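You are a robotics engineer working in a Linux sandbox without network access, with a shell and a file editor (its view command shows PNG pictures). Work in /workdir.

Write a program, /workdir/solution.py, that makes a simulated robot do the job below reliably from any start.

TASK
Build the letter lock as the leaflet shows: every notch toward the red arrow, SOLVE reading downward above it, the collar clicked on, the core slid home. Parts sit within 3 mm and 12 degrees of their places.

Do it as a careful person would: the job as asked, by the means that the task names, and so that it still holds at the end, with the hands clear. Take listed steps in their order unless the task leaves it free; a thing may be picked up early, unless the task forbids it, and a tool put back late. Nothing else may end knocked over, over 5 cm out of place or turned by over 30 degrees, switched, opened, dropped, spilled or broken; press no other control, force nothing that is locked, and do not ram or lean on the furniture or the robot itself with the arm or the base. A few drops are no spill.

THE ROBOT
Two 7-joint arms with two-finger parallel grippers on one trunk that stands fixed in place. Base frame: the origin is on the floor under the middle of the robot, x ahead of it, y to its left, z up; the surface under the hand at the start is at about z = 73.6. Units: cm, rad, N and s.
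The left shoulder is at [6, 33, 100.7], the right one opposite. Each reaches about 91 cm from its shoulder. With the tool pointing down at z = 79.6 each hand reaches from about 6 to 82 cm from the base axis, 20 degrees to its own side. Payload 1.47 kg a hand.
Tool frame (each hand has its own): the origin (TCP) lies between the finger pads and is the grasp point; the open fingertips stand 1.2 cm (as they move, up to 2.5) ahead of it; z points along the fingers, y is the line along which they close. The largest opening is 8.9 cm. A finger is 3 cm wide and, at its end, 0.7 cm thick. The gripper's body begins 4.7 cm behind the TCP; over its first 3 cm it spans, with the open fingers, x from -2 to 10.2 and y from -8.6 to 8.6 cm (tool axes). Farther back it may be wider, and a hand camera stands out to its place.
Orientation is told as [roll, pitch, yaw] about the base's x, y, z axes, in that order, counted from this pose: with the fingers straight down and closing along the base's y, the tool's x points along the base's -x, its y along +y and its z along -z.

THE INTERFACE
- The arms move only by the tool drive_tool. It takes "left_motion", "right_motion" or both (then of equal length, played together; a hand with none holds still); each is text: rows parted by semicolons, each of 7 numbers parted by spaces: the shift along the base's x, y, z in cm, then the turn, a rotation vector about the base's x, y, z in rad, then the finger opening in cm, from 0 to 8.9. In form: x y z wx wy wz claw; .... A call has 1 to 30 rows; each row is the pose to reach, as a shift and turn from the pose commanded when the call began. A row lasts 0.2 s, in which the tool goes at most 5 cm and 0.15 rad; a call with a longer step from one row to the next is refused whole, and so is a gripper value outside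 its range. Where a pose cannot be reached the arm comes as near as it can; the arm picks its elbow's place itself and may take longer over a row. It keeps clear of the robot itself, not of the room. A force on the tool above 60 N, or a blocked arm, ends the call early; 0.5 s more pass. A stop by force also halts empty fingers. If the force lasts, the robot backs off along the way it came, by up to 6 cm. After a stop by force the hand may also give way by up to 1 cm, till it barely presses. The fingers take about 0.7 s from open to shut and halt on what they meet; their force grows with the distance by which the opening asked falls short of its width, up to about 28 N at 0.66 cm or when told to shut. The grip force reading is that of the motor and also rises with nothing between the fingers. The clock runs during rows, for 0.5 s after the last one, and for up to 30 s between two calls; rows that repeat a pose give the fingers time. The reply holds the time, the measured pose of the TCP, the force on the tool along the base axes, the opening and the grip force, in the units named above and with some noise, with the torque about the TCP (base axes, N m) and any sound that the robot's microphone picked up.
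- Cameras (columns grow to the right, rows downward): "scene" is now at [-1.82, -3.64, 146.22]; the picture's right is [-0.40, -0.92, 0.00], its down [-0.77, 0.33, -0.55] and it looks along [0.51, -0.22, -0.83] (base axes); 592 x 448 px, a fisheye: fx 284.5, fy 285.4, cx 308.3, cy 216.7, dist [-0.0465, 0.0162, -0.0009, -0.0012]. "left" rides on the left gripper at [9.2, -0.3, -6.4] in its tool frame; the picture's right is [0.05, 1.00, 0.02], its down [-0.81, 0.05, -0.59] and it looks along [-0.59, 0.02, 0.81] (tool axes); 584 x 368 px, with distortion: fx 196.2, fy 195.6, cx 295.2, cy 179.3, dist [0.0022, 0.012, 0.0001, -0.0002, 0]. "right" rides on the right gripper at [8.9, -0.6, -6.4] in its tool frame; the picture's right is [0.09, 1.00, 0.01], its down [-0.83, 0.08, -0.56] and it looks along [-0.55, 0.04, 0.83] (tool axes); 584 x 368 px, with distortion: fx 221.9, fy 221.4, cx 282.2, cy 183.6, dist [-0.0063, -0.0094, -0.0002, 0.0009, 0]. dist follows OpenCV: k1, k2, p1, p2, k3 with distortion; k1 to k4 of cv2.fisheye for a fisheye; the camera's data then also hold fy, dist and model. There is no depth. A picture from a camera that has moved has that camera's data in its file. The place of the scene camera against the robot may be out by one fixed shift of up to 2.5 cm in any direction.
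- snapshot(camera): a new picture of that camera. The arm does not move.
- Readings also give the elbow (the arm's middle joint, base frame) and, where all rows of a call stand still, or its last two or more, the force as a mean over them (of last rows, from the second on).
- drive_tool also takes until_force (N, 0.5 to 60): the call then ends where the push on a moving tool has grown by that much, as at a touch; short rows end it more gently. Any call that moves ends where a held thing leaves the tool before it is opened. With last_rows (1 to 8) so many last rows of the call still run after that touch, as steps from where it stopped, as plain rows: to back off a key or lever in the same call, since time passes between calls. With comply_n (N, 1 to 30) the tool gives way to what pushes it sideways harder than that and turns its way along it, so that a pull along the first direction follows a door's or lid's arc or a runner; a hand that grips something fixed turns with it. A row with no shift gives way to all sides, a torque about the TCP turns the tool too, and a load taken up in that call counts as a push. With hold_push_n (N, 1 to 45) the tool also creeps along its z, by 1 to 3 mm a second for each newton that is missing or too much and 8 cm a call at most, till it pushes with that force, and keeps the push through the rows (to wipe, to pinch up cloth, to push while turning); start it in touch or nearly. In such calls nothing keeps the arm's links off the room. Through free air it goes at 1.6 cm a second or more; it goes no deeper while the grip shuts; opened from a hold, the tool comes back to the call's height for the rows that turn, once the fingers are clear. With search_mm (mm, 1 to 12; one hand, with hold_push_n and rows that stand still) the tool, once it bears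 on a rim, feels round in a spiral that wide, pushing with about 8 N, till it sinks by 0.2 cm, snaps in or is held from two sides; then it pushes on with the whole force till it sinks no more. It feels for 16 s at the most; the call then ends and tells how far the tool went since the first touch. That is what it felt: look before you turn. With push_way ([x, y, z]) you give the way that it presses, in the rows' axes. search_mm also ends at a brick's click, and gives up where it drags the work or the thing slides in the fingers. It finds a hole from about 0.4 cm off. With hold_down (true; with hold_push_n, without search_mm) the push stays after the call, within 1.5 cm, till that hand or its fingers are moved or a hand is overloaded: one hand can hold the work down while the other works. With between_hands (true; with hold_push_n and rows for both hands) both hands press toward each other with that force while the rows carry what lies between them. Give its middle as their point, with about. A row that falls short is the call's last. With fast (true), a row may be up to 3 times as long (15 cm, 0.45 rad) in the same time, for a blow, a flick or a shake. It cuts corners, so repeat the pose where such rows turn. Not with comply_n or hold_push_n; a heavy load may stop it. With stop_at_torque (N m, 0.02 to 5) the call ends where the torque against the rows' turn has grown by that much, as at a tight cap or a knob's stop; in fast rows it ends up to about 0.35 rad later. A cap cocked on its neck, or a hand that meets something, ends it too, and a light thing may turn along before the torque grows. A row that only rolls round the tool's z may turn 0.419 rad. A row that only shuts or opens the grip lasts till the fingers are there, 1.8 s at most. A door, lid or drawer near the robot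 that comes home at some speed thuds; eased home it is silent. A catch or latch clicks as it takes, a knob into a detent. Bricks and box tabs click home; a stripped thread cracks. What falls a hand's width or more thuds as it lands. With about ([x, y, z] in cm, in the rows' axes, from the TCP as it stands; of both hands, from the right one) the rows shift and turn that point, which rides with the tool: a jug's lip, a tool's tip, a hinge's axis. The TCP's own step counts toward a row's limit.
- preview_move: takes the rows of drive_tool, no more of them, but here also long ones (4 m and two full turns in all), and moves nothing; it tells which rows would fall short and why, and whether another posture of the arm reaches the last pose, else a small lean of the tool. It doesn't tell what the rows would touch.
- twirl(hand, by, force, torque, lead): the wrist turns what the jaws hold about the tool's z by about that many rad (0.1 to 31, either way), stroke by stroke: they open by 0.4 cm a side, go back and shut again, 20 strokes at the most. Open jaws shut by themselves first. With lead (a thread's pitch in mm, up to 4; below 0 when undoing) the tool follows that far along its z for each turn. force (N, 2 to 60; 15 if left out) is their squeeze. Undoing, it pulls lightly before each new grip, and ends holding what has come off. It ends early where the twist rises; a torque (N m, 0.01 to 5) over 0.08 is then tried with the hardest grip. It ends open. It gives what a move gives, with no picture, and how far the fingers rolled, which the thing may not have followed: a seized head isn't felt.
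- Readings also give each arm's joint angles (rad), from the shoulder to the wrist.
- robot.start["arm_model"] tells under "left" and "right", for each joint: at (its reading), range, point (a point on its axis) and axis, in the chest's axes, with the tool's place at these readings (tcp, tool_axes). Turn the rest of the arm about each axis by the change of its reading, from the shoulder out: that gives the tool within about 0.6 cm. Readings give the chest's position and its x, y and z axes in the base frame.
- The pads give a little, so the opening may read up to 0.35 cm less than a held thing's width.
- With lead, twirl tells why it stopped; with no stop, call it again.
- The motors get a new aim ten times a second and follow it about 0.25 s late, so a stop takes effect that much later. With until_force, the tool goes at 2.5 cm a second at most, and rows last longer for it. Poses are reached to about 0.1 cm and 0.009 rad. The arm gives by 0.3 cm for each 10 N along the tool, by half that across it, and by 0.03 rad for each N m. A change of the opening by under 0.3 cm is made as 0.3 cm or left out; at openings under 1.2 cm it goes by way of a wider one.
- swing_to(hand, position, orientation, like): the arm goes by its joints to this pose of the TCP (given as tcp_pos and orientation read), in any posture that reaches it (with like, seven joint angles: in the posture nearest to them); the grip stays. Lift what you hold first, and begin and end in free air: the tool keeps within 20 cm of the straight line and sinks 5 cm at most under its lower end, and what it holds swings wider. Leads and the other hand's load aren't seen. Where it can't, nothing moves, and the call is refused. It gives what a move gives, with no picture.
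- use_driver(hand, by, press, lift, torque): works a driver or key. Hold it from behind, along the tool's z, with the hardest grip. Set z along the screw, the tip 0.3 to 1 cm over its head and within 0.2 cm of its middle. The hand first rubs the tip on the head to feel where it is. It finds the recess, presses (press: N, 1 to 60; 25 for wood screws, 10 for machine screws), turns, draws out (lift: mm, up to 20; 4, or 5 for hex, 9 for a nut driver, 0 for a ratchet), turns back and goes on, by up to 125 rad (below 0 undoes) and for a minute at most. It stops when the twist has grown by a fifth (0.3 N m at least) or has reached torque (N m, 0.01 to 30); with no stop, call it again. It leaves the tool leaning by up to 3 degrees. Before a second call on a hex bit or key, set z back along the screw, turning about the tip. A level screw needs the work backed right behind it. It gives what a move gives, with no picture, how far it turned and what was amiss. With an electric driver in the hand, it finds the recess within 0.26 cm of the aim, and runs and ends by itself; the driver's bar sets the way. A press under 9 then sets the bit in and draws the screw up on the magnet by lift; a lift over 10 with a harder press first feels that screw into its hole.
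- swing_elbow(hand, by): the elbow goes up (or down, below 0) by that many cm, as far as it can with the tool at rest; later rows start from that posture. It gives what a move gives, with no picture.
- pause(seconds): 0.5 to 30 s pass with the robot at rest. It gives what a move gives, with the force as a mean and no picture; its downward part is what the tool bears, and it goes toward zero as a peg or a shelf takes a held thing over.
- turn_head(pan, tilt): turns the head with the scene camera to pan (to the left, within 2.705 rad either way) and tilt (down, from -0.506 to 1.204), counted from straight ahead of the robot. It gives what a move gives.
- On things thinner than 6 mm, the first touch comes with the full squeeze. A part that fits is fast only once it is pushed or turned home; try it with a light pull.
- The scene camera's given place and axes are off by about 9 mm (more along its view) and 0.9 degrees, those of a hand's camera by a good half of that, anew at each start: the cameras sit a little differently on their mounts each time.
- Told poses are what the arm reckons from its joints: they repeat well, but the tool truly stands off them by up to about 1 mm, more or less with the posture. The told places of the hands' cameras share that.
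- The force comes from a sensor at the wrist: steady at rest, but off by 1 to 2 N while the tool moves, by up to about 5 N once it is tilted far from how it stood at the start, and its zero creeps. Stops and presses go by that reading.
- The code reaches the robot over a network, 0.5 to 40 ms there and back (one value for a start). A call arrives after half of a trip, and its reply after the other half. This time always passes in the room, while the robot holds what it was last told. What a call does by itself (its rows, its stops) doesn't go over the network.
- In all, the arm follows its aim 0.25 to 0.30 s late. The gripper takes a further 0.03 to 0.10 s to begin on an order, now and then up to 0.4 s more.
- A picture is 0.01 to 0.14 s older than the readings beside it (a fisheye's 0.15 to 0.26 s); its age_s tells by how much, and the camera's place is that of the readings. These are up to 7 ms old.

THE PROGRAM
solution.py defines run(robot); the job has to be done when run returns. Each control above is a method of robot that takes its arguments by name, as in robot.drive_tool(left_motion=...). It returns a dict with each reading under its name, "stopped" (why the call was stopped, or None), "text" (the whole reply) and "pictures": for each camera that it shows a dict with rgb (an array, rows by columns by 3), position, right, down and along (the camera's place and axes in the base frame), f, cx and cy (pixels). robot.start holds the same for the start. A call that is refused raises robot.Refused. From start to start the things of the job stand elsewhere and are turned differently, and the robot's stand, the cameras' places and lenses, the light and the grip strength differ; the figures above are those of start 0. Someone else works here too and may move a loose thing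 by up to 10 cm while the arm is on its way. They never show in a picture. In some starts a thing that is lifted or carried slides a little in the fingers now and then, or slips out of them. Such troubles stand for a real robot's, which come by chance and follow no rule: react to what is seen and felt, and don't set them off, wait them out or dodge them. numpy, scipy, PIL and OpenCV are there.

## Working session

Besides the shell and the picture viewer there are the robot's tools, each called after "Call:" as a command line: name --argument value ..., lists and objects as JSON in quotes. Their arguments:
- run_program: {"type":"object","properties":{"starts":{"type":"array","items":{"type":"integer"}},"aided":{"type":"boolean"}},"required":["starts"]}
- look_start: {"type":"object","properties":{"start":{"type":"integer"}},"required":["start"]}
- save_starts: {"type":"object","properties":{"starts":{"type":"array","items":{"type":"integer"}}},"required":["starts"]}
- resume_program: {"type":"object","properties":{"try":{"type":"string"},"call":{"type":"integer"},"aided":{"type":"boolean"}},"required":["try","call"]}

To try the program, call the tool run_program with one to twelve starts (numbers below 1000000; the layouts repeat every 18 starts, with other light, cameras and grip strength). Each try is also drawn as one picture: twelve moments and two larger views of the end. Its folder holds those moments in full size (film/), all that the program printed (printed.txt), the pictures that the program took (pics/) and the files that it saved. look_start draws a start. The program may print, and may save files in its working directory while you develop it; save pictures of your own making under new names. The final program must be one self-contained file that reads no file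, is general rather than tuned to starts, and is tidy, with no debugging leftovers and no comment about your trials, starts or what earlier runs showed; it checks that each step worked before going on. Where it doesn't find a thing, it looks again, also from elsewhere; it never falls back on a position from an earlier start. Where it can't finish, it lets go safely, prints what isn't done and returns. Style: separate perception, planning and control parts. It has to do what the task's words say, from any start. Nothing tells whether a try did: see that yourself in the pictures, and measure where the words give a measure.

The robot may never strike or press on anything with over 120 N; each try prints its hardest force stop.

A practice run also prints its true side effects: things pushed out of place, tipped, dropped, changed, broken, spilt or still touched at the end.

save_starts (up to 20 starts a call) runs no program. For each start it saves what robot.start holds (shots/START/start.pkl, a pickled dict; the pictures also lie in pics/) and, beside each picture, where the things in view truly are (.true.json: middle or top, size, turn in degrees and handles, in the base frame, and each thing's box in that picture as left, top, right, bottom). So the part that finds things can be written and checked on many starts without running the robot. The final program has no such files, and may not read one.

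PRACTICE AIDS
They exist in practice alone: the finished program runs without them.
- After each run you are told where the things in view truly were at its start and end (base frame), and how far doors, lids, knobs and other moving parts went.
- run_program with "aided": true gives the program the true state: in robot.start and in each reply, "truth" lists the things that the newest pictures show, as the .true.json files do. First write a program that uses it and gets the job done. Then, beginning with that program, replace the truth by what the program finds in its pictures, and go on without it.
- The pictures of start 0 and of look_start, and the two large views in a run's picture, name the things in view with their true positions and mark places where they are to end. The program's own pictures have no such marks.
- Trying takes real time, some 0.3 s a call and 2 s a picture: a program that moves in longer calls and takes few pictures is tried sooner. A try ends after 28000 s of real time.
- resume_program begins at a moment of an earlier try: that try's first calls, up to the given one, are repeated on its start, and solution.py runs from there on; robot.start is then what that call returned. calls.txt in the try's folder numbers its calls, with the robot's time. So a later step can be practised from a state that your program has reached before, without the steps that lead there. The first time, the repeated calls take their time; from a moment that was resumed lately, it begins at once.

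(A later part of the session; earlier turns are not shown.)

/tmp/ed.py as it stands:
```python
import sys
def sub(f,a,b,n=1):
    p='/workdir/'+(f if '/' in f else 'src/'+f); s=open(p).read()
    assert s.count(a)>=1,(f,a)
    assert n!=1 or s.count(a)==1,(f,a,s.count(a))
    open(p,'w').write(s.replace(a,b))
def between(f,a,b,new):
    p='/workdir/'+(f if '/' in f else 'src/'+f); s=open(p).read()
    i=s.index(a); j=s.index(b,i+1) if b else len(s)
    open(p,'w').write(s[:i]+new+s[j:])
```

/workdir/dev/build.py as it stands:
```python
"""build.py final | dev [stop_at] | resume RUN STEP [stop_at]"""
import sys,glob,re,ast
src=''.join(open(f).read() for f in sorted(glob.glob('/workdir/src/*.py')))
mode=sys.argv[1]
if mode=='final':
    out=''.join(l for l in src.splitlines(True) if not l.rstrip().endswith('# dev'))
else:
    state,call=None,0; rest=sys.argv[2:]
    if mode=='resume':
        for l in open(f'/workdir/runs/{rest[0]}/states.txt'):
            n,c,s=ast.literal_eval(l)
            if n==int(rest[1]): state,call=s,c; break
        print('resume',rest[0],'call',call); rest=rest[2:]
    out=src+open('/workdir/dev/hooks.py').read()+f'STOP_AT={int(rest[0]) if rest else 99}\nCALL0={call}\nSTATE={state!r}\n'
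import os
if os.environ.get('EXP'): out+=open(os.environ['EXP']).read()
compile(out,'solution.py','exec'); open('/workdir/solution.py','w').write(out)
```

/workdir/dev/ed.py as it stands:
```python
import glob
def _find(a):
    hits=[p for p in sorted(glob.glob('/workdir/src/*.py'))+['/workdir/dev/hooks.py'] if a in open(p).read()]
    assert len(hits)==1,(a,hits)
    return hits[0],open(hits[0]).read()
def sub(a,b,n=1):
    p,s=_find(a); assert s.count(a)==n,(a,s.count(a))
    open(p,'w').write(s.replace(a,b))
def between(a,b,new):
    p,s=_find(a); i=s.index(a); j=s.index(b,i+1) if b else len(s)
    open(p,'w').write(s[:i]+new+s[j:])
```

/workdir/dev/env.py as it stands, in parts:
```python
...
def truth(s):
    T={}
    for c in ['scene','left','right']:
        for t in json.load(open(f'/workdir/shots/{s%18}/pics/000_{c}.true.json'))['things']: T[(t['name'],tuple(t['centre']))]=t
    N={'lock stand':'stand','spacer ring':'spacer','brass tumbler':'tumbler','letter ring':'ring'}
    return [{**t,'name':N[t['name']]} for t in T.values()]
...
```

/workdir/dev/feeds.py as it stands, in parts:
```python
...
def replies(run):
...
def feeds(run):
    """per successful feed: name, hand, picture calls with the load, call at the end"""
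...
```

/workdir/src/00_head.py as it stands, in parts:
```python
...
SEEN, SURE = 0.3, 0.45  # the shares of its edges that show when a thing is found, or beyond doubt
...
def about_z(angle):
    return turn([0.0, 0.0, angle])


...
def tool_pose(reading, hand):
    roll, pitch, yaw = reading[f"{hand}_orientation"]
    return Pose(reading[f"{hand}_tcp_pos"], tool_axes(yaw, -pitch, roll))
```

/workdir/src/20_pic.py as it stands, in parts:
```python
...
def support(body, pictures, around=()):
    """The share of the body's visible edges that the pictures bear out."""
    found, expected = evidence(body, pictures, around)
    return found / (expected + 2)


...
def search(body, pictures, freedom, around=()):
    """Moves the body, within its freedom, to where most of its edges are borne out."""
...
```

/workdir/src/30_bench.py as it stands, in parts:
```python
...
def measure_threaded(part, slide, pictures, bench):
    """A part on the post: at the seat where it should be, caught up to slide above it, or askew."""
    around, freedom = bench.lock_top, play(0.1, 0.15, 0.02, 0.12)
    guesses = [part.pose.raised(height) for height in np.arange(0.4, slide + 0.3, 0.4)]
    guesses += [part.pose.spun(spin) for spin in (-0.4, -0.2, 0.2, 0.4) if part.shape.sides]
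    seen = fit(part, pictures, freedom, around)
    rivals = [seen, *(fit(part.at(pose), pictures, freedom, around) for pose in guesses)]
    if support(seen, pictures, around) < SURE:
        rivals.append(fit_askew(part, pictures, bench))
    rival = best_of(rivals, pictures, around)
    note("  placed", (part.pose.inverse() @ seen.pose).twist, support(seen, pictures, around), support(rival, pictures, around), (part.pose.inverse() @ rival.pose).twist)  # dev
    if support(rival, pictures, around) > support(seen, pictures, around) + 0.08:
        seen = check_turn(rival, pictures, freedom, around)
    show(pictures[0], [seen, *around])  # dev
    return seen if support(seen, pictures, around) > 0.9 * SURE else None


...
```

```bash
cd /workdir && python3 - <<'EOF'
exec(open('dev/ed.py').read())
sub('''    if support(seen, pictures, around) < SURE:
        rivals.append''','''    if len(pictures) > 1 and support(seen, pictures, around) < SURE:
        rivals.append''')
EOF
awk -F'[][]' '$2>=112 && $2<=182' runs/023_start11/log.txt | grep -v letters | cut -c1-150; SZ=440 python3 dev/shots.py 023_start11 133 138 163 168; cat dev/feeds.py
```

```text
[118]   seen [ 0.046  0.06  -0.002 -0.    -0.001 -0.   ] 0.666
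[121]   gap 0.043 force [ 0.4 -0.3  0. ] grip 22.300
[125]   held [ 0.046 -0.037  0.099 -0.001  0.002  0.012] 0.523
[129]   held [-0.006 -0.026 -0.035  0.003 -0.004 -0.011] 0.542
[129]   stand [44.423  7.645] [-0.028 -0.017] -0.003 0.562
[129]   tumbler [-0.017 -0.075  0.047 -0.    -0.    -0.009] 0.509
[133]   held [ 0.045  0.006  0.013 -0.01   0.002  0.009] 0.453
[133]   stand [44.349  7.7  ] [-0.074  0.055] 0.008 0.406
[133]   tumbler [-0.057 -0.025  0.121  0.     0.001 -0.009] 0.520
[135]  CAUGHT [-0.018  0.078  0.979] m 1.075 s 0.000 [0. 0.] 0.000 [ 0.6 -0.3 -0.5]
[138]   held [ 0.047  0.078  0.024  0.015 -0.008 -0.005] 0.473
[138]   stand [44.372  7.664] [ 0.023 -0.036] 0.006 0.406
[138]   tumbler [-0.049 -0.064  0.182  0.    -0.    -0.015] 0.413
[140]  CAUGHT [-0.065  0.026  0.991] m 1.075 s 0.005 [-0.018  0.078] 0.000 [ 0.2  0.2 -0.6]
[143]   held [-0.065 -0.053 -0.035 -0.003  0.003  0.005] 0.444
[143]   stand [44.357  7.674] [-0.015  0.01 ] 0.001 0.427
[143]   tumbler [-0.1   -0.065  0.149  0.001  0.    -0.01 ] 0.422
[145]  CAUGHT [ 0.002 -0.012  0.948] m 1.075 s 0.000 [-0.083  0.104] 0.020 [ 0.9 -0.2  0.1]
[148]   held [0.02  0.001 0.01  0.001 0.    0.   ] 0.437
[148]   stand [44.345  7.685] [-0.012  0.011] 0.001 0.419
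[148]   tumbler [-0.124 -0.079  0.14  -0.001  0.    -0.012] 0.449
[150]  CAUGHT [ 0.034 -0.054  0.976] m 1.075 s 0.000 [-0.175  0.144] -0.020 [ 0.9 -0.1  0.2]
[153]   held [ 0.025  0.014  0.007 -0.001 -0.002  0.   ] 0.450
[153]   stand [44.364  7.672] [ 0.018 -0.013] -0.002 0.422
[153]   tumbler [-0.114 -0.093  0.143 -0.001 -0.001 -0.011] 0.468
[155]  CAUGHT [0.025 0.002 0.93 ] m 1.075 s 0.000 [-0.141  0.09 ] 0.000 [ 0.5  0.3 -0.2]
[158]   held [-0.02  -0.028  0.017  0.001  0.001 -0.002] 0.451
[158]   stand [44.389  7.671] [ 0.025 -0.001] 0.001 0.416
[158]   tumbler [-0.093 -0.14   0.176  0.001 -0.    -0.013] 0.477
[160]  CAUGHT [-0.025 -0.011  0.973] m 1.075 s 0.006 [-0.05   0.047] 0.040 [ 0.1 -0.1  0. ]
[163]   held [-0.03  -0.004 -0.015  0.002 -0.     0.002] 0.443
[163]   stand [44.396  7.669] [ 0.007 -0.002] 0.000 0.410
[163]   tumbler [-0.104 -0.123  0.172 -0.     0.    -0.014] 0.401
[165]  CAUGHT [-0.003  0.019  1.091] m 1.075 s 0.000 [-0.102  0.182] -0.040 [ 0.2 -0.2  0.1]
[168]   held [ 0.046  0.033  0.006 -0.008  0.004  0.003] 0.446
[168]   stand [44.353  7.666] [-0.043 -0.004] 0.000 0.406
[168]   tumbler [-0.126 -0.124  0.149  0.    -0.    -0.016] 0.448
[171]  fed [0.011 0.003 0.043] m 1.075 s 0.001 [-0.187  0.001] 0.000 [0.7 0.2 0.4]
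[173]   stand [44.405  7.649] [ 0.052 -0.017] 0.001 0.386
[177]   stand [44.401  7.683] [-0.004  0.034] -0.006 0.507
[177]   placed [-0.02   0.04   0.129 -0.006  0.009  0.001] 0.659 0.662 [-0.01   0.051  0.155 -0.003  0.014 -0.002]
[177] spacer 2 left spacer [40.718 31.303 74.644] tilt 0.000 grip [-0.785 -0.   ] 1.300
exec(open('/workdir/dev/shots.py').read())
import re
def replies(run):
    R={}
    for l in open(f'/workdir/runs/{run}/replies.txt'):
        n=int(l[1:l.index(']')]); d={}
        for p in l.strip().split(':: ')[1].split(' | '):
            k,_,v=p.partition(': ')
            if k.endswith(('tcp_pos','orientation','wrist_force')): d[k]=json.loads(v)
        R[n]=d
    return R
def feeds(run):
    """per successful feed: name, hand, picture calls with the load, call at the end"""
    out=[]
    for l in open(f'/workdir/runs/{run}/log.txt'):
        m=re.match(r'\[(\d+)\] (\w+(?: \w)?) (left|right) .*grip \[(.*)\]',l); n=int(l[1:l.index(']')])
        if m: cur=dict(name=m[2],hand=m[3],lean=float(m[4].split()[1]),pics=[],caught=0)
        elif '  seen' in l: cur['hover']=n
        elif '  gap' in l: cur['grasp']=n
        elif '  held' in l: cur['pics'].append(n)
        elif 'CAUGHT' in l: cur['caught']+=1
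        elif ' fed' in l: cur['end']=n; out.append(cur)
        elif 'placed' in l: cur['after']=n
    return out
```

View /tmp/a.png

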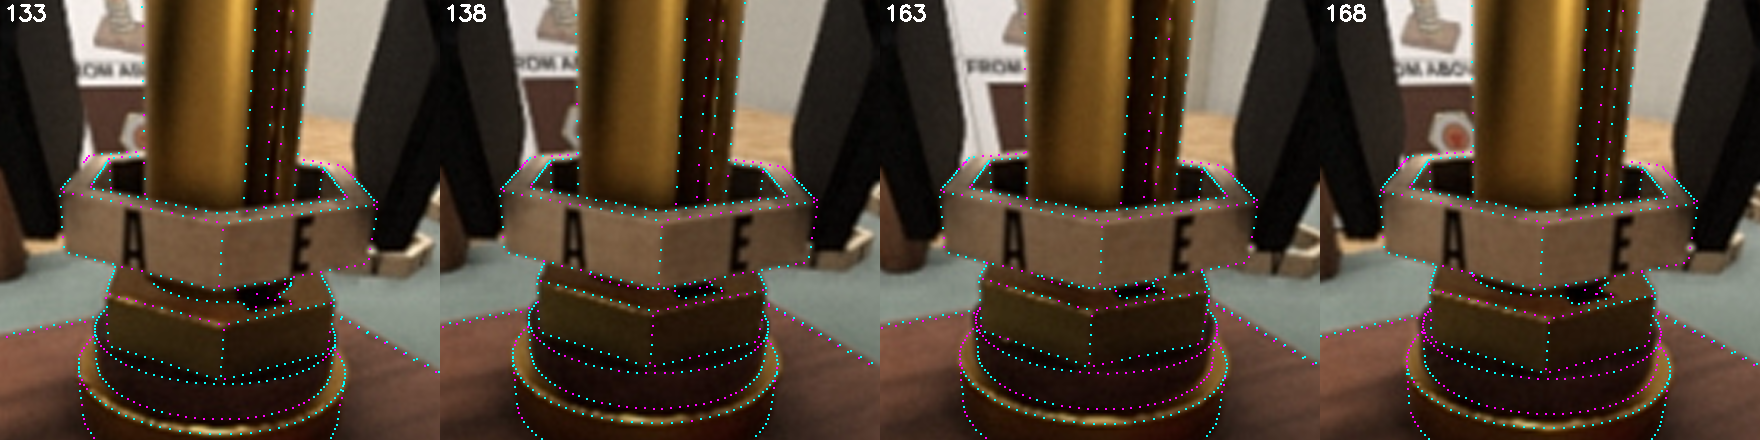

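```bash
cd /workdir; grep -n "len(pictures) > 1" src/30_bench.py; cat > /tmp/t.py <<'EOF'
exec(open('/workdir/dev/feeds.py').read())
for run in sorted(os.path.basename(r) for r in glob.glob('/workdir/runs/0[12][0-9]_start*') if os.path.exists(r+'/log.txt') and r.split('/')[-1]>'016'):
    try: F=feeds(run)
    except Exception as e: continue
    if F: print(run,len(F),[(f['name'],f['hand'][0],round(f['lean'],1),f['caught']) for f in F if f['caught']])
EOF
python3 /tmp/t.py
```

```text
150:    if len(pictures) > 1 and support(seen, pictures, around) < SURE:
017_start5 8 []
017_start9 8 []
019_start20 17 []
019_start21 17 []
019_start22 17 []
019_start24 17 []
022_start10 17 [('tumbler 1', 'l', -0.0, 2), ('tumbler 3', 'l', -0.0, 1), ('tumbler 4', 'l', -0.0, 2)]
022_start12 16 []
022_start7 8 []
022_start9 14 []
023_start11 17 [('spacer 1', 'l', -0.0, 2), ('ring E', 'r', 0.5, 7), ('tumbler 3', 'l', -0.0, 1), ('spacer 4', 'r', -0.0, 2), ('tumbler 5', 'l', 0.2, 1), ('ring S', 'l', -0.0, 2), ('core', 'l', -0.0, 1)]
023_start16 17 []
023_start2 14 [('spacer 2', 'r', -0.0, 1)]
023_start5 12 []
```

```bash
cd /workdir && cat > /tmp/t.py <<'EOF'
exec(open('/workdir/dev/feeds.py').read())
for run in sorted(os.path.basename(r) for r in glob.glob('/workdir/runs/0[12][0-9]_start*') if os.path.exists(r+'/log.txt') and r.split('/')[-1]>'016'):
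    try: F=feeds(run)
    except Exception as e: continue
    if not F: continue
    R=replies(run); L=open(f'/workdir/runs/{run}/log.txt').read(); s=int(run.split('start')[1]); st=[t for t in truth(s) if t['name']=='stand'][0]
    sc=float(re.search(r'survey .*\] ([\d.]+)',L)[1]); out={}
    for f in F:
        m=re.search(r'\[%d\]  fed \[(.*?)\] m \S+ s \S+ \[(.*?)\]'%f['end'],L)
        d=np.array(m[1].split(),float)[:2]+np.array(m[2].split(),float); yaw=R[f['end']][f['hand']+'_orientation'][2]
        out.setdefault((f['hand'][0],'ring' if f['name'].startswith('ring') else 'post'),[]).append((about_z(-yaw)@[*d,0])[:2])
    print(run,'scale %.3f true %.3f / %.3f'%(sc,max(st['size'][:2])/13,st['size'][2]/14.66),*('%s%s %d %s'%(*k,len(v),np.mean(v,0).round(2)) for k,v in sorted(out.items())))
EOF
python3 /tmp/t.py
```

```text
017_start5 scale 0.983 true 0.985 / 0.989 rpost 6 [0.01 0.  ] rring 2 [-0.01 -0.02]
017_start9 scale 0.983 true 0.985 / 0.989 lpost 5 [ 0.01 -0.03] rpost 1 [-0.01 -0.01] rring 2 [-0.01  0.02]
019_start20 scale 0.945 true 0.946 / 0.955 lpost 8 [-0. -0.] rpost 4 [0.03 0.03] rring 5 [-0.03 -0.  ]
019_start21 scale 0.934 true 0.938 / 0.941 lpost 7 [0. 0.] lring 1 [-0.02 -0.  ] rpost 5 [0.   0.02] rring 4 [-0.01  0.  ]
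019_start22 scale 0.946 true 0.954 / 0.955 lpost 11 [-0.01 -0.02] rpost 1 [ 0.06 -0.02] rring 5 [-0.02  0.03]
019_start24 scale 0.972 true 0.977 / 0.982 lpost 10 [ 0.   -0.03] lring 2 [-0.03  0.07] rpost 2 [-0.03 -0.01] rring 3 [0.02 0.02]
022_start10 scale 0.924 true 0.923 / 0.935 lpost 11 [-0.   -0.01] rpost 1 [0.01 0.07] rring 5 [-0.03 -0.03]
022_start12 scale 0.981 true 0.985 / 0.989 lpost 3 [ 0.01 -0.02] rpost 8 [0.01 0.02] rring 5 [-0.03  0.01]
022_start7 scale 0.931 true 0.931 / 0.941 rpost 6 [-0.02 -0.01] rring 2 [-0.01 -0.03]
022_start9 scale 0.983 true 0.985 / 0.989 lpost 9 [0.   0.01] rpost 1 [-0.01 -0.01] rring 4 [-0.03 -0.  ]
023_start11 scale 0.934 true 0.938 / 0.941 lpost 10 [ 0.06 -0.  ] lring 3 [-0.01  0.01] rpost 2 [ 0.   -0.02] rring 2 [-0.1  -0.05]
023_start16 scale 0.957 true 0.962 / 0.962 lpost 11 [-0.01 -0.01] lring 2 [-0.02  0.02] rpost 1 [-0.03 -0.03] rring 3 [-0.02  0.03]
023_start2 scale 0.945 true 0.946 / 0.955 lpost 7 [-0.01  0.  ] lring 2 [ 0.   -0.05] rpost 3 [0.04 0.04] rring 2 [0.02 0.08]
023_start5 scale 0.983 true 0.985 / 0.989 rpost 8 [-0.02 -0.  ] rring 4 [-0.   -0.01]
```

```bash
cd /workdir && cp -r src bak/024 && python3 dev/build.py dev && tail -3 solution.py
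```

```text
STOP_AT=99
CALL0=0
STATE=None
```

Call:
run_program --starts '[108,109,113,115,116,117,118,120,121,122,123,125]'

```text
start 108: the program did not end by itself; ended at 62 s after 46 calls; force stops 0; side effects: none; picture: runs/024_start108/film.png
truly, at the start (base frame, cm): lock stand middle [43.2, -21.5, 82.1], turned 170.0 degrees; spacer ring middle [36.8, 12.6, 75.0], turned 93.0 degrees; brass tumbler middle [46.2, 26.8, 75.1], turned 75.0 degrees; letter ring middle [37.0, -37.5, 75.6], turned 137.0 degrees; spacer ring middle [45.8, 13.5, 75.4], turned 126.0 degrees; brass tumbler middle [42.8, 22.0, 75.6], turned -101.0 degrees; letter ring middle [39.4, -53.4, 75.6], turned 53.0 degrees; spacer ring middle [26.5, -49.9, 75.4], turned 115.0 degrees; brass tumbler middle [54.0, 12.3, 75.6], turned 162.0 degrees; letter ring middle [39.2, -44.4, 75.6], turned 162.0 degrees; spacer ring middle [54.7, -1.6, 75.4], turned 174.0 degrees; brass tumbler middle [39.5, -0.2, 75.6], turned 8.0 degrees; letter ring middle [46.6, -46.1, 75.6], turned -84.0 degrees; spacer ring middle [64.5, 8.4, 75.4], turned -164.0 degrees; brass tumbler middle [70.1, 17.9, 75.6], turned -96.0 degrees; letter ring middle [52.5, -38.6, 75.6], turned -73.0 degrees
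truly, at the end (base frame, cm): lock stand middle [43.2, -21.5, 82.1], turned 170.0 degrees; spacer ring middle [36.8, 12.6, 75.0], turned 93.0 degrees; brass tumbler middle [46.2, 26.8, 75.1], turned 75.0 degrees; letter ring middle [37.0, -37.5, 75.6], turned 137.0 degrees; spacer ring middle [45.8, 13.5, 75.4], turned 126.0 degrees; brass tumbler middle [42.8, 22.0, 75.6], turned -101.0 degrees; letter ring middle [39.4, -53.4, 75.6], turned 53.0 degrees; spacer ring middle [26.5, -49.9, 75.4], turned 115.0 degrees; brass tumbler middle [54.0, 12.3, 75.6], turned 162.0 degrees; letter ring middle [39.2, -44.4, 75.6], turned 162.0 degrees; spacer ring middle [54.7, -1.6, 75.4], turned 174.0 degrees; brass tumbler middle [39.5, -0.2, 75.6], turned 8.0 degrees; letter ring middle [46.6, -46.1, 75.6], turned -84.0 degrees; spacer ring middle [64.5, 8.4, 75.4], turned -164.0 degrees; brass tumbler middle [70.1, 17.9, 75.6], turned -96.0 degrees; letter ring middle [52.5, -38.6, 75.6], turned -73.0 degrees

start 109: the program ran to its end; ended at 1191 s after 770 calls; force stops 0; side effects: none; picture: runs/024_start109/film.png
truly, at the start (base frame, cm): lock stand middle [47.5, 6.6, 82.7], turned -94.0 degrees; spacer ring middle [61.9, 33.4, 76.0], turned -132.0 degrees; brass tumbler middle [35.7, 48.3, 74.8], turned 28.0 degrees; letter ring middle [33.4, -12.0, 76.1], turned -15.0 degrees; spacer ring middle [35.1, -1.4, 76.0], turned 143.0 degrees; brass tumbler middle [45.3, 23.6, 76.2], turned -156.0 degrees; letter ring middle [42.5, -30.5, 76.1], turned -84.0 degrees; spacer ring middle [33.0, 7.3, 76.0], turned -62.0 degrees; brass tumbler middle [32.3, 23.3, 76.2], turned -27.0 degrees; letter ring middle [49.0, -10.4, 76.1], turned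 79.0 degrees; spacer ring middle [63.0, 5.5, 76.0], turned 18.0 degrees; brass tumbler middle [56.0, 43.9, 76.2], turned 20.0 degrees; letter ring middle [50.6, -24.9, 76.1], turned -11.0 degrees; spacer ring middle [36.6, 18.8, 76.0], turned -38.0 degrees; brass tumbler middle [44.8, 44.0, 76.2], turned -14.0 degrees; letter ring middle [58.0, -15.0, 76.1], turned -2.0 degrees
truly, at the end (base frame, cm): lock stand middle [47.5, 6.6, 82.7], turned -94.0 degrees; spacer ring middle [47.5, 6.6, 85.0], turned -95.0 degrees; letter ring middle [47.6, 6.5, 84.0], turned 145.0 degrees; spacer ring middle [47.5, 6.6, 83.1], turned -94.0 degrees; letter ring middle [47.6, 6.6, 82.1], turned -35.0 degrees; spacer ring middle [47.5, 6.7, 79.2], turned -94.0 degrees; letter ring middle [47.5, 6.6, 86.0], turned 85.0 degrees; spacer ring middle [47.6, 6.6, 86.9], turned -94.0 degrees; letter ring middle [47.5, 6.7, 80.2], turned -155.0 degrees; spacer ring middle [47.5, 6.6, 81.2], turned -94.0 degrees; letter ring middle [47.6, 6.6, 87.9], turned 25.0 degrees; toothed core middle [47.4, 6.6, 85.2], turned -94.0 degrees; lock collar middle [47.5, 6.6, 89.2], turned -94.0 degrees
tumbler 3: the tumbler is not between the fingers
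tumbler 4: the tumbler is not between the fingers
ring S: the letter ring is not between the fingers
collar: the right hand did not arrive (stopped in row 7 (right hand): the held thing left the tool; the commanded pose is now the measured one)
The lock is built.
real time 1626 s, cpu 136 s

start 113: the program ran to its end; ended at 1171 s after 777 calls; force stops 0; side effects: none; picture: runs/024_start113/film.png
truly, at the start (base frame, cm): lock stand middle [53.4, -18.5, 82.5], turned -63.0 degrees; spacer ring middle [37.6, 3.1, 75.7], turned -164.0 degrees; brass tumbler middle [34.0, 17.2, 75.9], turned -91.0 degrees; letter ring middle [49.6, -36.7, 75.9], turned 141.0 degrees; spacer ring middle [50.2, 2.9, 75.7], turned 175.0 degrees; brass tumbler middle [45.3, 16.5, 75.9], turned 175.0 degrees; letter ring middle [66.8, -49.9, 75.9], turned -108.0 degrees; spacer ring middle [45.3, -5.3, 75.7], turned -140.0 degrees; brass tumbler middle [65.5, 17.3, 75.9], turned 61.0 degrees; letter ring middle [56.2, -44.2, 75.9], turned -62.0 degrees; spacer ring middle [59.6, -0.2, 75.7], turned -79.0 degrees; brass tumbler middle [59.4, 8.4, 75.9], turned 120.0 degrees; letter ring middle [70.2, -39.1, 75.9], turned -16.0 degrees; spacer ring middle [42.8, 23.3, 75.7], turned 36.0 degrees; brass tumbler middle [53.6, 13.2, 75.9], turned 33.0 degrees; letter ring middle [72.6, -32.0, 75.9], turned 141.0 degrees
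truly, at the end (base frame, cm): lock stand middle [53.5, -18.5, 82.5], turned -63.0 degrees; spacer ring middle [53.5, -18.5, 81.0], turned -62.0 degrees; letter ring middle [53.5, -18.4, 80.0], turned -123.0 degrees; spacer ring middle [53.5, -18.5, 83.0], turned -63.0 degrees; letter ring middle [53.6, -18.5, 83.9], turned 178.0 degrees; spacer ring middle [53.5, -18.5, 79.0], turned -62.0 degrees; brass tumbler middle [53.5, -18.5, 87.9], turned -63.0 degrees; letter ring middle [53.5, -18.5, 82.0], turned -2.0 degrees; spacer ring middle [53.5, -18.5, 84.9], turned -63.0 degrees; letter ring middle [53.5, -18.5, 85.9], turned 116.0 degrees; spacer ring middle [53.5, -18.5, 86.9], turned -64.0 degrees; letter ring middle [53.6, -18.5, 87.9], turned 57.0 degrees; toothed core middle [53.3, -18.6, 85.1], turned -63.0 degrees; lock collar middle [53.5, -18.5, 89.1], turned -59.0 degrees; orange t-shirt middle [64.7, 41.3, 78.6], its own corners (two of the hem, then the upper outer ends) [[59.1, 37.8, 74.5], [63.6, 42.6, 74.4], [74.4, 42.7, 74.4], [68.0, 36.8, 74.4]], the middle of its top edge [70.1, 40.9, 78.6], 16% lying open
ring E: the letter ring does not go down to its seat
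collar: the collar is not between the fingers
The lock is built.
real time 1791 s, cpu 117 s

start 115: the program did not end by itself; ended at 359 s after 224 calls; force stops 0; side effects: lock tumbler1 is still touched; picture: runs/024_start115/film.png
truly, at the start (base frame, cm): lock stand middle [55.9, -16.3, 82.8], turned -2.0 degrees; spacer ring middle [36.9, -7.6, 76.3], turned -98.0 degrees; brass tumbler middle [39.9, 8.3, 76.5], turned -33.0 degrees; letter ring middle [70.3, -39.9, 76.4], turned 98.0 degrees; spacer ring middle [42.1, -22.4, 76.3], turned -105.0 degrees; brass tumbler middle [34.3, 1.0, 76.5], turned 24.0 degrees; letter ring middle [51.4, -48.5, 76.4], turned 2.0 degrees; spacer ring middle [62.2, -51.1, 76.3], turned -97.0 degrees; brass tumbler middle [39.6, 20.2, 76.5], turned 172.0 degrees; letter ring middle [56.1, -31.9, 76.4], turned -93.0 degrees; spacer ring middle [68.8, -16.8, 76.3], turned -65.0 degrees; brass tumbler middle [62.0, 4.1, 76.5], turned 5.0 degrees; letter ring middle [58.4, -39.1, 76.4], turned 119.0 degrees; spacer ring middle [62.9, 21.6, 75.8], turned 94.0 degrees; brass tumbler middle [54.3, 12.2, 76.5], turned -150.0 degrees; letter ring middle [66.2, -29.1, 76.4], turned -110.0 degrees
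truly, at the end (base frame, cm): lock stand middle [55.9, -16.3, 82.8], turned -2.0 degrees; spacer ring middle [56.0, -16.3, 81.3], turned -1.0 degrees; brass tumbler middle [40.0, 8.3, 78.4], turned -33.0 degrees; letter ring middle [70.3, -39.9, 76.4], turned 98.0 degrees; spacer ring middle [55.9, -16.3, 79.4], turned -2.0 degrees; brass tumbler middle [55.9, -16.3, 80.4], turned -3.0 degrees; letter ring middle [51.4, -48.5, 76.4], turned 2.0 degrees; spacer ring middle [62.2, -51.1, 76.3], turned -97.0 degrees; brass tumbler middle [39.6, 20.2, 76.5], turned 172.0 degrees; letter ring middle [55.9, -16.2, 80.4], turned -63.0 degrees; spacer ring middle [68.8, -16.8, 76.3], turned -65.0 degrees; brass tumbler middle [62.0, 4.1, 76.5], turned 5.0 degrees; letter ring middle [58.4, -39.1, 76.4], turned 119.0 degrees; spacer ring middle [62.9, 21.6, 75.8], turned 94.0 degrees; brass tumbler middle [54.3, 12.2, 76.5], turned -150.0 degrees; letter ring middle [66.2, -29.1, 76.4], turned -110.0 degrees
spacer 1: the spacer is not between the fingers

start 116: the program ran to its end; ended at 960 s after 646 calls; force stops 0; side effects: none; picture: runs/024_start116/film.png
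truly, at the start (base frame, cm): lock stand middle [63.0, -9.5, 81.9], turned 56.0 degrees; spacer ring middle [52.6, 12.9, 75.0], turned -172.0 degrees; brass tumbler middle [72.0, 19.5, 74.9], turned -93.0 degrees; letter ring middle [80.1, -34.5, 75.2], turned -80.0 degrees; spacer ring middle [47.0, 24.9, 75.0], turned 65.0 degrees; brass tumbler middle [39.9, 12.2, 75.2], turned -4.0 degrees; letter ring middle [71.9, -45.7, 75.2], turned -14.0 degrees; spacer ring middle [64.4, 3.8, 75.0], turned 47.0 degrees; brass tumbler middle [73.3, 0.4, 75.2], turned 75.0 degrees; letter ring middle [58.2, -25.9, 75.2], turned 115.0 degrees; spacer ring middle [56.6, 21.9, 75.0], turned -45.0 degrees; brass tumbler middle [55.4, 28.8, 75.2], turned 4.0 degrees; letter ring middle [67.5, -36.1, 75.2], turned -6.0 degrees; spacer ring middle [52.4, -20.0, 75.0], turned -100.0 degrees; brass tumbler middle [41.1, 28.0, 74.7], turned 105.0 degrees; letter ring middle [79.8, -22.4, 75.2], turned -148.0 degrees
truly, at the end (base frame, cm): lock stand middle [63.0, -9.5, 81.9], turned 56.0 degrees; spacer ring middle [63.0, -9.5, 78.4], turned 55.0 degrees; letter ring middle [63.1, -9.4, 87.3], turned 176.0 degrees; spacer ring middle [63.0, -9.4, 84.3], turned 56.0 degrees; letter ring middle [63.0, -9.4, 83.3], turned -64.0 degrees; spacer ring middle [63.0, -9.5, 82.4], turned 57.0 degrees; letter ring middle [63.0, -9.5, 81.4], turned 117.0 degrees; spacer ring middle [63.1, -9.5, 86.3], turned 57.0 degrees; letter ring middle [63.0, -9.5, 79.4], turned -4.0 degrees; spacer ring middle [63.1, -9.5, 80.4], turned 58.0 degrees; letter ring middle [63.0, -9.5, 85.3], turned -123.0 degrees; toothed core middle [63.1, -9.6, 84.5], turned 58.0 degrees; lock collar middle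 [63.0, -9.5, 88.6], turned 56.0 degrees
collar: the right hand did not arrive (stopped in row 5 (right hand): the held thing left the tool; the commanded pose is now the measured one)
The lock is built.
real time 1482 s, cpu 79 s

start 117: the program ran to its end; ended at 863 s after 575 calls; force stops 0; side effects: none; picture: runs/024_start117/film.png
truly, at the start (base frame, cm): lock stand middle [38.8, -1.3, 83.6], turned 72.0 degrees; spacer ring middle [36.9, 10.1, 76.7], turned -48.0 degrees; brass tumbler middle [35.9, 20.0, 76.9], turned 139.0 degrees; letter ring middle [30.3, -23.3, 76.9], turned -93.0 degrees; spacer ring middle [35.2, -40.3, 76.7], turned 139.0 degrees; brass tumbler middle [57.1, 27.9, 76.9], turned -106.0 degrees; letter ring middle [42.6, -31.7, 76.9], turned 8.0 degrees; spacer ring middle [35.4, 29.3, 76.7], turned -42.0 degrees; brass tumbler middle [50.4, 37.5, 76.9], turned 138.0 degrees; letter ring middle [43.0, -24.7, 76.9], turned 63.0 degrees; spacer ring middle [69.2, 25.4, 76.4], turned -149.0 degrees; brass tumbler middle [62.4, 15.9, 76.9], turned -77.0 degrees; letter ring middle [55.9, -31.4, 76.9], turned -110.0 degrees; spacer ring middle [52.5, 12.7, 76.7], turned -4.0 degrees; brass tumbler middle [54.0, 21.9, 76.9], turned 150.0 degrees; letter ring middle [55.0, -21.9, 76.9], turned -38.0 degrees
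truly, at the end (base frame, cm): lock stand middle [38.8, -1.4, 83.6], turned 72.0 degrees; spacer ring middle [38.8, -1.4, 82.0], turned 72.0 degrees; letter ring middle [38.8, -1.3, 81.1], turned 12.0 degrees; spacer ring middle [38.8, -1.3, 84.0], turned 73.0 degrees; letter ring middle [38.8, -1.4, 87.0], turned -107.0 degrees; spacer ring middle [38.8, -1.3, 86.0], turned 72.0 degrees; letter ring middle [38.9, -1.3, 83.0], turned 133.0 degrees; spacer ring middle [38.8, -1.3, 88.0], turned 73.0 degrees; brass tumbler middle [38.8, -1.3, 88.9], turned 72.0 degrees; letter ring middle [38.8, -1.4, 85.0], turned -47.0 degrees; spacer ring middle [38.8, -1.4, 80.1], turned 71.0 degrees; letter ring middle [38.8, -1.3, 88.9], turned -167.0 degrees; toothed core middle [39.0, -1.4, 86.2], turned 73.0 degrees; lock collar middle [38.8, -1.4, 90.3], turned 72.0 degrees
The lock is built.
real time 1271 s, cpu 69 s

start 118: the program did not end by itself; ended at 65 s after 46 calls; force stops 0; side effects: none; picture: runs/024_start118/film.png
truly, at the start (base frame, cm): lock stand middle [50.9, 0.6, 82.8], turned -91.0 degrees; spacer ring middle [38.7, -6.9, 76.3], turned 44.0 degrees; brass tumbler middle [39.5, 44.9, 75.2], turned -90.0 degrees; letter ring middle [42.8, -17.3, 76.5], turned 160.0 degrees; spacer ring middle [38.9, 20.8, 76.3], turned 60.0 degrees; brass tumbler middle [41.3, 5.3, 76.5], turned -35.0 degrees; letter ring middle [67.4, -21.9, 76.5], turned 56.0 degrees; spacer ring middle [48.3, 12.4, 76.3], turned 73.0 degrees; brass tumbler middle [57.4, 40.6, 76.5], turned -7.0 degrees; letter ring middle [43.4, -34.4, 76.5], turned 175.0 degrees; spacer ring middle [63.9, 3.6, 76.3], turned 50.0 degrees; brass tumbler middle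 [65.8, 34.7, 76.5], turned -175.0 degrees; letter ring middle [58.7, -31.3, 76.5], turned 179.0 degrees; spacer ring middle [57.5, 30.2, 76.3], turned -23.0 degrees; brass tumbler middle [40.9, 28.7, 76.5], turned 121.0 degrees; letter ring middle [54.7, -15.9, 76.5], turned -104.0 degrees
truly, at the end (base frame, cm): lock stand middle [50.9, 0.6, 82.8], turned -91.0 degrees; spacer ring middle [38.7, -6.9, 76.3], turned 44.0 degrees; brass tumbler middle [39.5, 44.9, 75.2], turned -90.0 degrees; letter ring middle [42.8, -17.3, 76.5], turned 160.0 degrees; spacer ring middle [38.9, 20.8, 76.3], turned 60.0 degrees; brass tumbler middle [41.3, 5.3, 76.5], turned -35.0 degrees; letter ring middle [67.4, -21.9, 76.5], turned 56.0 degrees; spacer ring middle [48.3, 12.4, 76.3], turned 73.0 degrees; brass tumbler middle [57.4, 40.6, 76.5], turned -7.0 degrees; letter ring middle [43.4, -34.4, 76.5], turned 175.0 degrees; spacer ring middle [63.9, 3.6, 76.3], turned 50.0 degrees; brass tumbler middle [65.8, 34.7, 76.5], turned -175.0 degrees; letter ring middle [58.7, -31.3, 76.5], turned 179.0 degrees; spacer ring middle [57.5, 30.2, 76.3], turned -23.0 degrees; brass tumbler middle [40.9, 28.7, 76.5], turned 121.0 degrees; letter ring middle [54.7, -15.9, 76.5], turned -104.0 degrees

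start 120: the program ran to its end; ended at 804 s after 541 calls; force stops 0; side effects: none; picture: runs/024_start120/film.png
truly, at the start (base frame, cm): lock stand middle [41.1, -15.2, 81.8], turned -14.0 degrees; spacer ring middle [29.9, -52.4, 74.9], turned 108.0 degrees; brass tumbler middle [40.8, 7.4, 75.1], turned 124.0 degrees; letter ring middle [32.7, -35.8, 75.1], turned 132.0 degrees; spacer ring middle [64.4, -18.2, 74.9], turned 166.0 degrees; brass tumbler middle [42.9, 15.7, 75.1], turned -103.0 degrees; letter ring middle [38.8, -45.2, 75.1], turned 132.0 degrees; spacer ring middle [54.6, 20.7, 74.9], turned 101.0 degrees; brass tumbler middle [44.1, 25.1, 74.7], turned 132.0 degrees; letter ring middle [43.2, -35.8, 75.1], turned 40.0 degrees; spacer ring middle [51.5, -19.8, 74.9], turned 114.0 degrees; brass tumbler middle [52.4, -4.5, 75.1], turned 132.0 degrees; letter ring middle [49.9, -52.4, 75.1], turned -80.0 degrees; spacer ring middle [71.2, 13.2, 74.9], turned -149.0 degrees; brass tumbler middle [65.7, -2.5, 75.1], turned 99.0 degrees; letter ring middle [60.3, -40.7, 75.1], turned -58.0 degrees
truly, at the end (base frame, cm): lock stand middle [41.1, -15.2, 81.8], turned -14.0 degrees; spacer ring middle [41.2, -15.2, 80.2], turned -15.0 degrees; letter ring middle [41.2, -15.1, 87.1], turned 107.0 degrees; spacer ring middle [41.2, -15.2, 82.2], turned -14.0 degrees; letter ring middle [41.2, -15.2, 79.2], turned -73.0 degrees; spacer ring middle [41.1, -15.2, 84.2], turned -13.0 degrees; letter ring middle [41.2, -15.1, 81.2], turned 46.0 degrees; spacer ring middle [41.1, -15.2, 78.3], turned -14.0 degrees; letter ring middle [41.2, -15.2, 83.2], turned -133.0 degrees; spacer ring middle [41.2, -15.2, 86.1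], turned -14.0 degrees; letter ring middle [41.2, -15.2, 85.1], turned 166.0 degrees; toothed core middle [41.1, -15.2, 84.4], turned -14.0 degrees; lock collar middle [41.1, -15.2, 88.4], turned -14.0 degrees
The lock is built.
real time 1301 s, cpu 65 s

start 121: the program ran to its end; ended at 858 s after 566 calls; force stops 0; side effects: none; picture: runs/024_start121/film.png
truly, at the start (base frame, cm): lock stand middle [52.1, 12.5, 83.0], turned -83.0 degrees; spacer ring middle [35.5, 24.1, 76.1], turned -157.0 degrees; brass tumbler middle [52.9, 30.9, 76.3], turned 160.0 degrees; letter ring middle [41.5, -5.3, 76.3], turned 61.0 degrees; spacer ring middle [64.0, 37.5, 76.1], turned 51.0 degrees; brass tumbler middle [40.6, 50.8, 76.3], turned 52.0 degrees; letter ring middle [46.6, -14.9, 76.3], turned 158.0 degrees; spacer ring middle [47.9, 25.4, 76.1], turned -155.0 degrees; brass tumbler middle [51.8, 49.4, 76.3], turned -130.0 degrees; letter ring middle [66.1, -13.8, 76.3], turned 5.0 degrees; spacer ring middle [50.3, -25.3, 76.1], turned 73.0 degrees; brass tumbler middle [52.0, 42.3, 76.3], turned -83.0 degrees; letter ring middle [60.2, -23.4, 76.3], turned 66.0 degrees; spacer ring middle [63.8, 31.0, 76.1], turned 153.0 degrees; brass tumbler middle [59.7, 47.2, 76.3], turned -114.0 degrees; letter ring middle [63.2, -6.1, 76.3], turned -65.0 degrees
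truly, at the end (base frame, cm): lock stand middle [52.1, 12.5, 83.0], turned -83.0 degrees; spacer ring middle [52.1, 12.5, 81.5], turned -84.0 degrees; letter ring middle [52.1, 12.4, 82.4], turned -24.0 degrees; spacer ring middle [52.2, 12.5, 85.4], turned -83.0 degrees; letter ring middle [52.1, 12.5, 80.5], turned -144.0 degrees; spacer ring middle [52.1, 12.5, 79.5], turned -83.0 degrees; letter ring middle [52.1, 12.5, 88.4], turned 36.0 degrees; spacer ring middle [52.1, 12.5, 87.4], turned -84.0 degrees; letter ring middle [52.1, 12.4, 84.4], turned 156.0 degrees; spacer ring middle [52.2, 12.5, 83.4], turned -84.0 degrees; letter ring middle [52.1, 12.4, 86.4], turned 97.0 degrees; toothed core middle [51.9, 12.4, 85.6], turned -85.0 degrees; lock collar middle [52.1, 12.5, 89.7], turned -83.0 degrees
The lock is built.
real time 1390 s, cpu 76 s

start 122: the program did not end by itself; ended at 144 s after 79 calls; force stops 0; side effects: none; picture: runs/024_start122/film.png
truly, at the start (base frame, cm): lock stand middle [43.3, -3.3, 83.5], turned -84.0 degrees; spacer ring middle [56.4, 12.8, 76.6], turned 17.0 degrees; brass tumbler middle [46.5, 25.9, 76.8], turned 80.0 degrees; letter ring middle [37.4, -21.4, 76.8], turned 171.0 degrees; spacer ring middle [32.9, -44.0, 76.6], turned 30.0 degrees; brass tumbler middle [51.7, 22.9, 76.8], turned -5.0 degrees; letter ring middle [37.2, -30.4, 76.8], turned -150.0 degrees; spacer ring middle [43.7, 15.6, 76.6], turned 103.0 degrees; brass tumbler middle [44.9, 7.4, 76.8], turned 163.0 degrees; letter ring middle [53.4, -22.3, 76.8], turned 95.0 degrees; spacer ring middle [66.8, 28.4, 76.6], turned -159.0 degrees; brass tumbler middle [60.7, 36.6, 75.5], turned 64.0 degrees; letter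 ring middle [62.1, -29.2, 76.8], turned 164.0 degrees; spacer ring middle [76.4, 15.0, 76.4], turned -103.0 degrees; brass tumbler middle [72.9, 8.7, 76.8], turned -60.0 degrees; letter ring middle [50.6, -43.8, 76.8], turned 158.0 degrees
truly, at the end (base frame, cm): lock stand middle [43.3, -3.3, 83.5], turned -84.0 degrees; spacer ring middle [43.3, -3.3, 80.0], turned -84.0 degrees; brass tumbler middle [46.5, 25.9, 76.8], turned 80.0 degrees; letter ring middle [37.4, -21.4, 76.8], turned 171.0 degrees; spacer ring middle [32.9, -44.0, 76.6], turned 30.0 degrees; brass tumbler middle [51.7, 22.9, 76.8], turned -5.0 degrees; letter ring middle [37.2, -30.4, 76.8], turned -150.0 degrees; spacer ring middle [43.7, 15.6, 76.6], turned 103.0 degrees; brass tumbler middle [44.9, 7.4, 76.8], turned 163.0 degrees; letter ring middle [53.4, -22.3, 76.8], turned 95.0 degrees; spacer ring middle [66.8, 28.4, 76.6], turned -159.0 degrees; brass tumbler middle [60.7, 36.6, 75.5], turned 64.0 degrees; letter ring middle [62.1, -29.2, 76.8], turned 164.0 degrees; spacer ring middle [76.4, 15.0, 76.4], turned -103.0 degrees; brass tumbler middle [72.9, 8.7, 76.8], turned -60.0 degrees; letter ring middle [50.6, -43.8, 76.8], turned 158.0 degrees

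start 123: the program ran to its end; ended at 949 s after 614 calls; force stops 0; side effects: none; picture: runs/024_start123/film.png
truly, at the start (base frame, cm): lock stand middle [45.4, -9.3, 83.0], turned -54.0 degrees; spacer ring middle [60.0, -5.5, 76.4], turned 63.0 degrees; brass tumbler middle [30.8, 10.7, 76.6], turned 17.0 degrees; letter ring middle [45.0, -25.7, 76.6], turned 64.0 degrees; spacer ring middle [36.3, 22.7, 76.4], turned -144.0 degrees; brass tumbler middle [43.9, 16.3, 76.6], turned -29.0 degrees; letter ring middle [49.7, -38.5, 76.6], turned 55.0 degrees; spacer ring middle [67.2, -11.2, 76.4], turned -74.0 degrees; brass tumbler middle [54.6, 15.6, 76.6], turned -93.0 degrees; letter ring middle [69.8, -28.1, 76.6], turned 120.0 degrees; spacer ring middle [64.3, 20.4, 75.1], turned 12.0 degrees; brass tumbler middle [55.6, 26.4, 76.6], turned -13.0 degrees; letter ring middle [64.1, -33.6, 76.6], turned 74.0 degrees; spacer ring middle [49.3, 8.1, 76.4], turned -30.0 degrees; brass tumbler middle [45.4, 26.5, 76.6], turned -163.0 degrees; letter ring middle [62.2, -24.7, 76.6], turned -89.0 degrees
truly, at the end (base frame, cm): lock stand middle [45.4, -9.3, 83.0], turned -54.0 degrees; spacer ring middle [45.4, -9.3, 83.4], turned -54.0 degrees; letter ring middle [45.4, -9.4, 84.4], turned -174.0 degrees; spacer ring middle [45.4, -9.3, 81.5], turned -53.0 degrees; letter ring middle [45.5, -9.4, 80.6], turned -114.0 degrees; spacer ring middle [45.4, -9.3, 87.2], turned -53.0 degrees; letter ring middle [45.4, -9.4, 82.5], turned 6.0 degrees; spacer ring middle [45.4, -9.2, 85.3], turned -54.0 degrees; letter ring middle [45.5, -9.3, 88.1], turned 66.0 degrees; spacer ring middle [45.3, -9.3, 79.6], turned -54.0 degrees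; letter ring middle [45.4, -9.3, 86.2], turned 126.0 degrees; toothed core middle [45.2, -9.4, 85.5], turned -54.0 degrees; lock collar middle [45.4, -9.3, 89.4], turned -53.0 degrees; orange t-shirt middle [59.4, 48.2, 79.6], its own corners (two of the hem, then the upper outer ends) [[54.2, 44.4, 75.3], [58.6, 49.3, 75.3], [69.4, 49.8, 75.2], [63.4, 43.3, 75.2]], the middle of its top edge [63.2, 47.8, 80.8], 15% lying open; t-shirt box middle [60.1, 49.0, 77.8], turned -166.0 degrees
The lock is built.
real time 1430 s, cpu 63 s

start 125: the program ran to its end; ended at 961 s after 644 calls; force stops 0; side effects: none; picture: runs/024_start125/film.png
truly, at the start (base frame, cm): lock stand middle [63.5, -5.7, 83.0], turned -83.0 degrees; spacer ring middle [36.1, -9.3, 75.9], turned -94.0 degrees; brass tumbler middle [39.2, 27.4, 76.2], turned -149.0 degrees; letter ring middle [55.3, -22.1, 76.2], turned -152.0 degrees; spacer ring middle [40.4, 0.0, 76.0], turned 155.0 degrees; brass tumbler middle [48.4, 19.6, 76.2], turned 50.0 degrees; letter ring middle [38.1, -40.8, 76.2], turned 70.0 degrees; spacer ring middle [45.7, 8.4, 76.0], turned -91.0 degrees; brass tumbler middle [57.8, 36.0, 76.2], turned 62.0 degrees; letter ring middle [42.4, -30.8, 76.2], turned 79.0 degrees; spacer ring middle [38.0, 19.4, 76.0], turned -92.0 degrees; brass tumbler middle [38.6, 38.9, 75.9], turned -176.0 degrees; letter ring middle [48.6, -39.9, 76.2], turned 118.0 degrees; spacer ring middle [60.9, 11.9, 76.0], turned 38.0 degrees; brass tumbler middle [67.1, 23.6, 76.2], turned -50.0 degrees; letter ring middle [64.9, -28.6, 76.2], turned -55.0 degrees
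truly, at the end (base frame, cm): lock stand middle [63.5, -5.7, 83.0], turned -83.0 degrees; letter ring middle [63.5, -5.7, 80.4], turned -142.0 degrees; letter ring middle [63.6, -5.7, 86.4], turned 97.0 degrees; letter ring middle [63.6, -5.7, 84.4], turned 157.0 degrees; spacer ring middle [63.6, -5.6, 85.4], turned -83.0 degrees; brass tumbler middle [63.6, -5.7, 88.4], turned -83.0 degrees; letter ring middle [63.5, -5.7, 82.4], turned -22.0 degrees; spacer ring middle [63.6, -5.7, 87.4], turned -83.0 degrees; letter ring middle [63.6, -5.7, 88.4], turned 37.0 degrees; toothed core middle [63.5, -5.7, 85.6], turned -82.0 degrees; lock collar middle [63.5, -5.7, 89.8], turned -82.0 degrees
ring E: the letter ring is not between the fingers
The lock is built.
real time 1459 s, cpu 91 s
```

```bash
cd /workdir; for s in 108 115 118 122; do ls runs/024_start$s; cat runs/024_start$s/printed.txt | tail -3; tail -2 runs/024_start$s/calls.txt | cut -c1-200; tail -1 runs/024_start$s/replies.txt | cut -c1-80; done 2>&1 | tr '\n' ' ' | fold -w 4000; echo; free -m; cat /sys/fs/cgroup/memory.max /sys/fs/cgroup/memory.peak /sys/fs/cgroup/memory.events 2>&1; dmesg 2>/dev/null | grep -i "oom\|killed" | tail -5; df -h /workdir /tmp | cat
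```

```text
calls.txt film film.png pics printed.txt replies.txt shots.pkl solution.py 45 62.2 s pause 46 62.2 s snapshot [46] snapshot {'camera': 'right'} t=59 :: taken calls.txt film film.png log.txt pics printed.txt replies.txt shots.pkl solution.py states.txt spacer 1: the spacer is not between the fingers 223 357.7 s drive_tool 224 359.2 s drive_tool [223] drive_tool {} t=513 :: time_s: 357.7 | left_tcp_pos: [31.0, 35.03, 106.0]  calls.txt film film.png pics printed.txt replies.txt shots.pkl solution.py 45 65.3 s pause 46 65.3 s snapshot [46] snapshot {'camera': 'right'} t=58 :: taken calls.txt film film.png log.txt pics printed.txt replies.txt shots.pkl solution.py states.txt 78 143.7 s pause 79 143.7 s snapshot [79] snapshot {'camera': 'left'} t=224 :: taken 
               total        used        free      shared  buff/cache   available
Mem:            3983         366        3528          13         318        3617
Swap:              0           0           0
cat: /sys/fs/cgroup/memory.max: No such file or directory
cat: /sys/fs/cgroup/memory.peak: No such file or directory
cat: /sys/fs/cgroup/memory.events: No such file or directory
Filesystem      Size  Used Avail Use% Mounted on
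/dev/vda        252G  4.8G   77G   6% /
/dev/vda        252G  4.8G   77G   6% /
```

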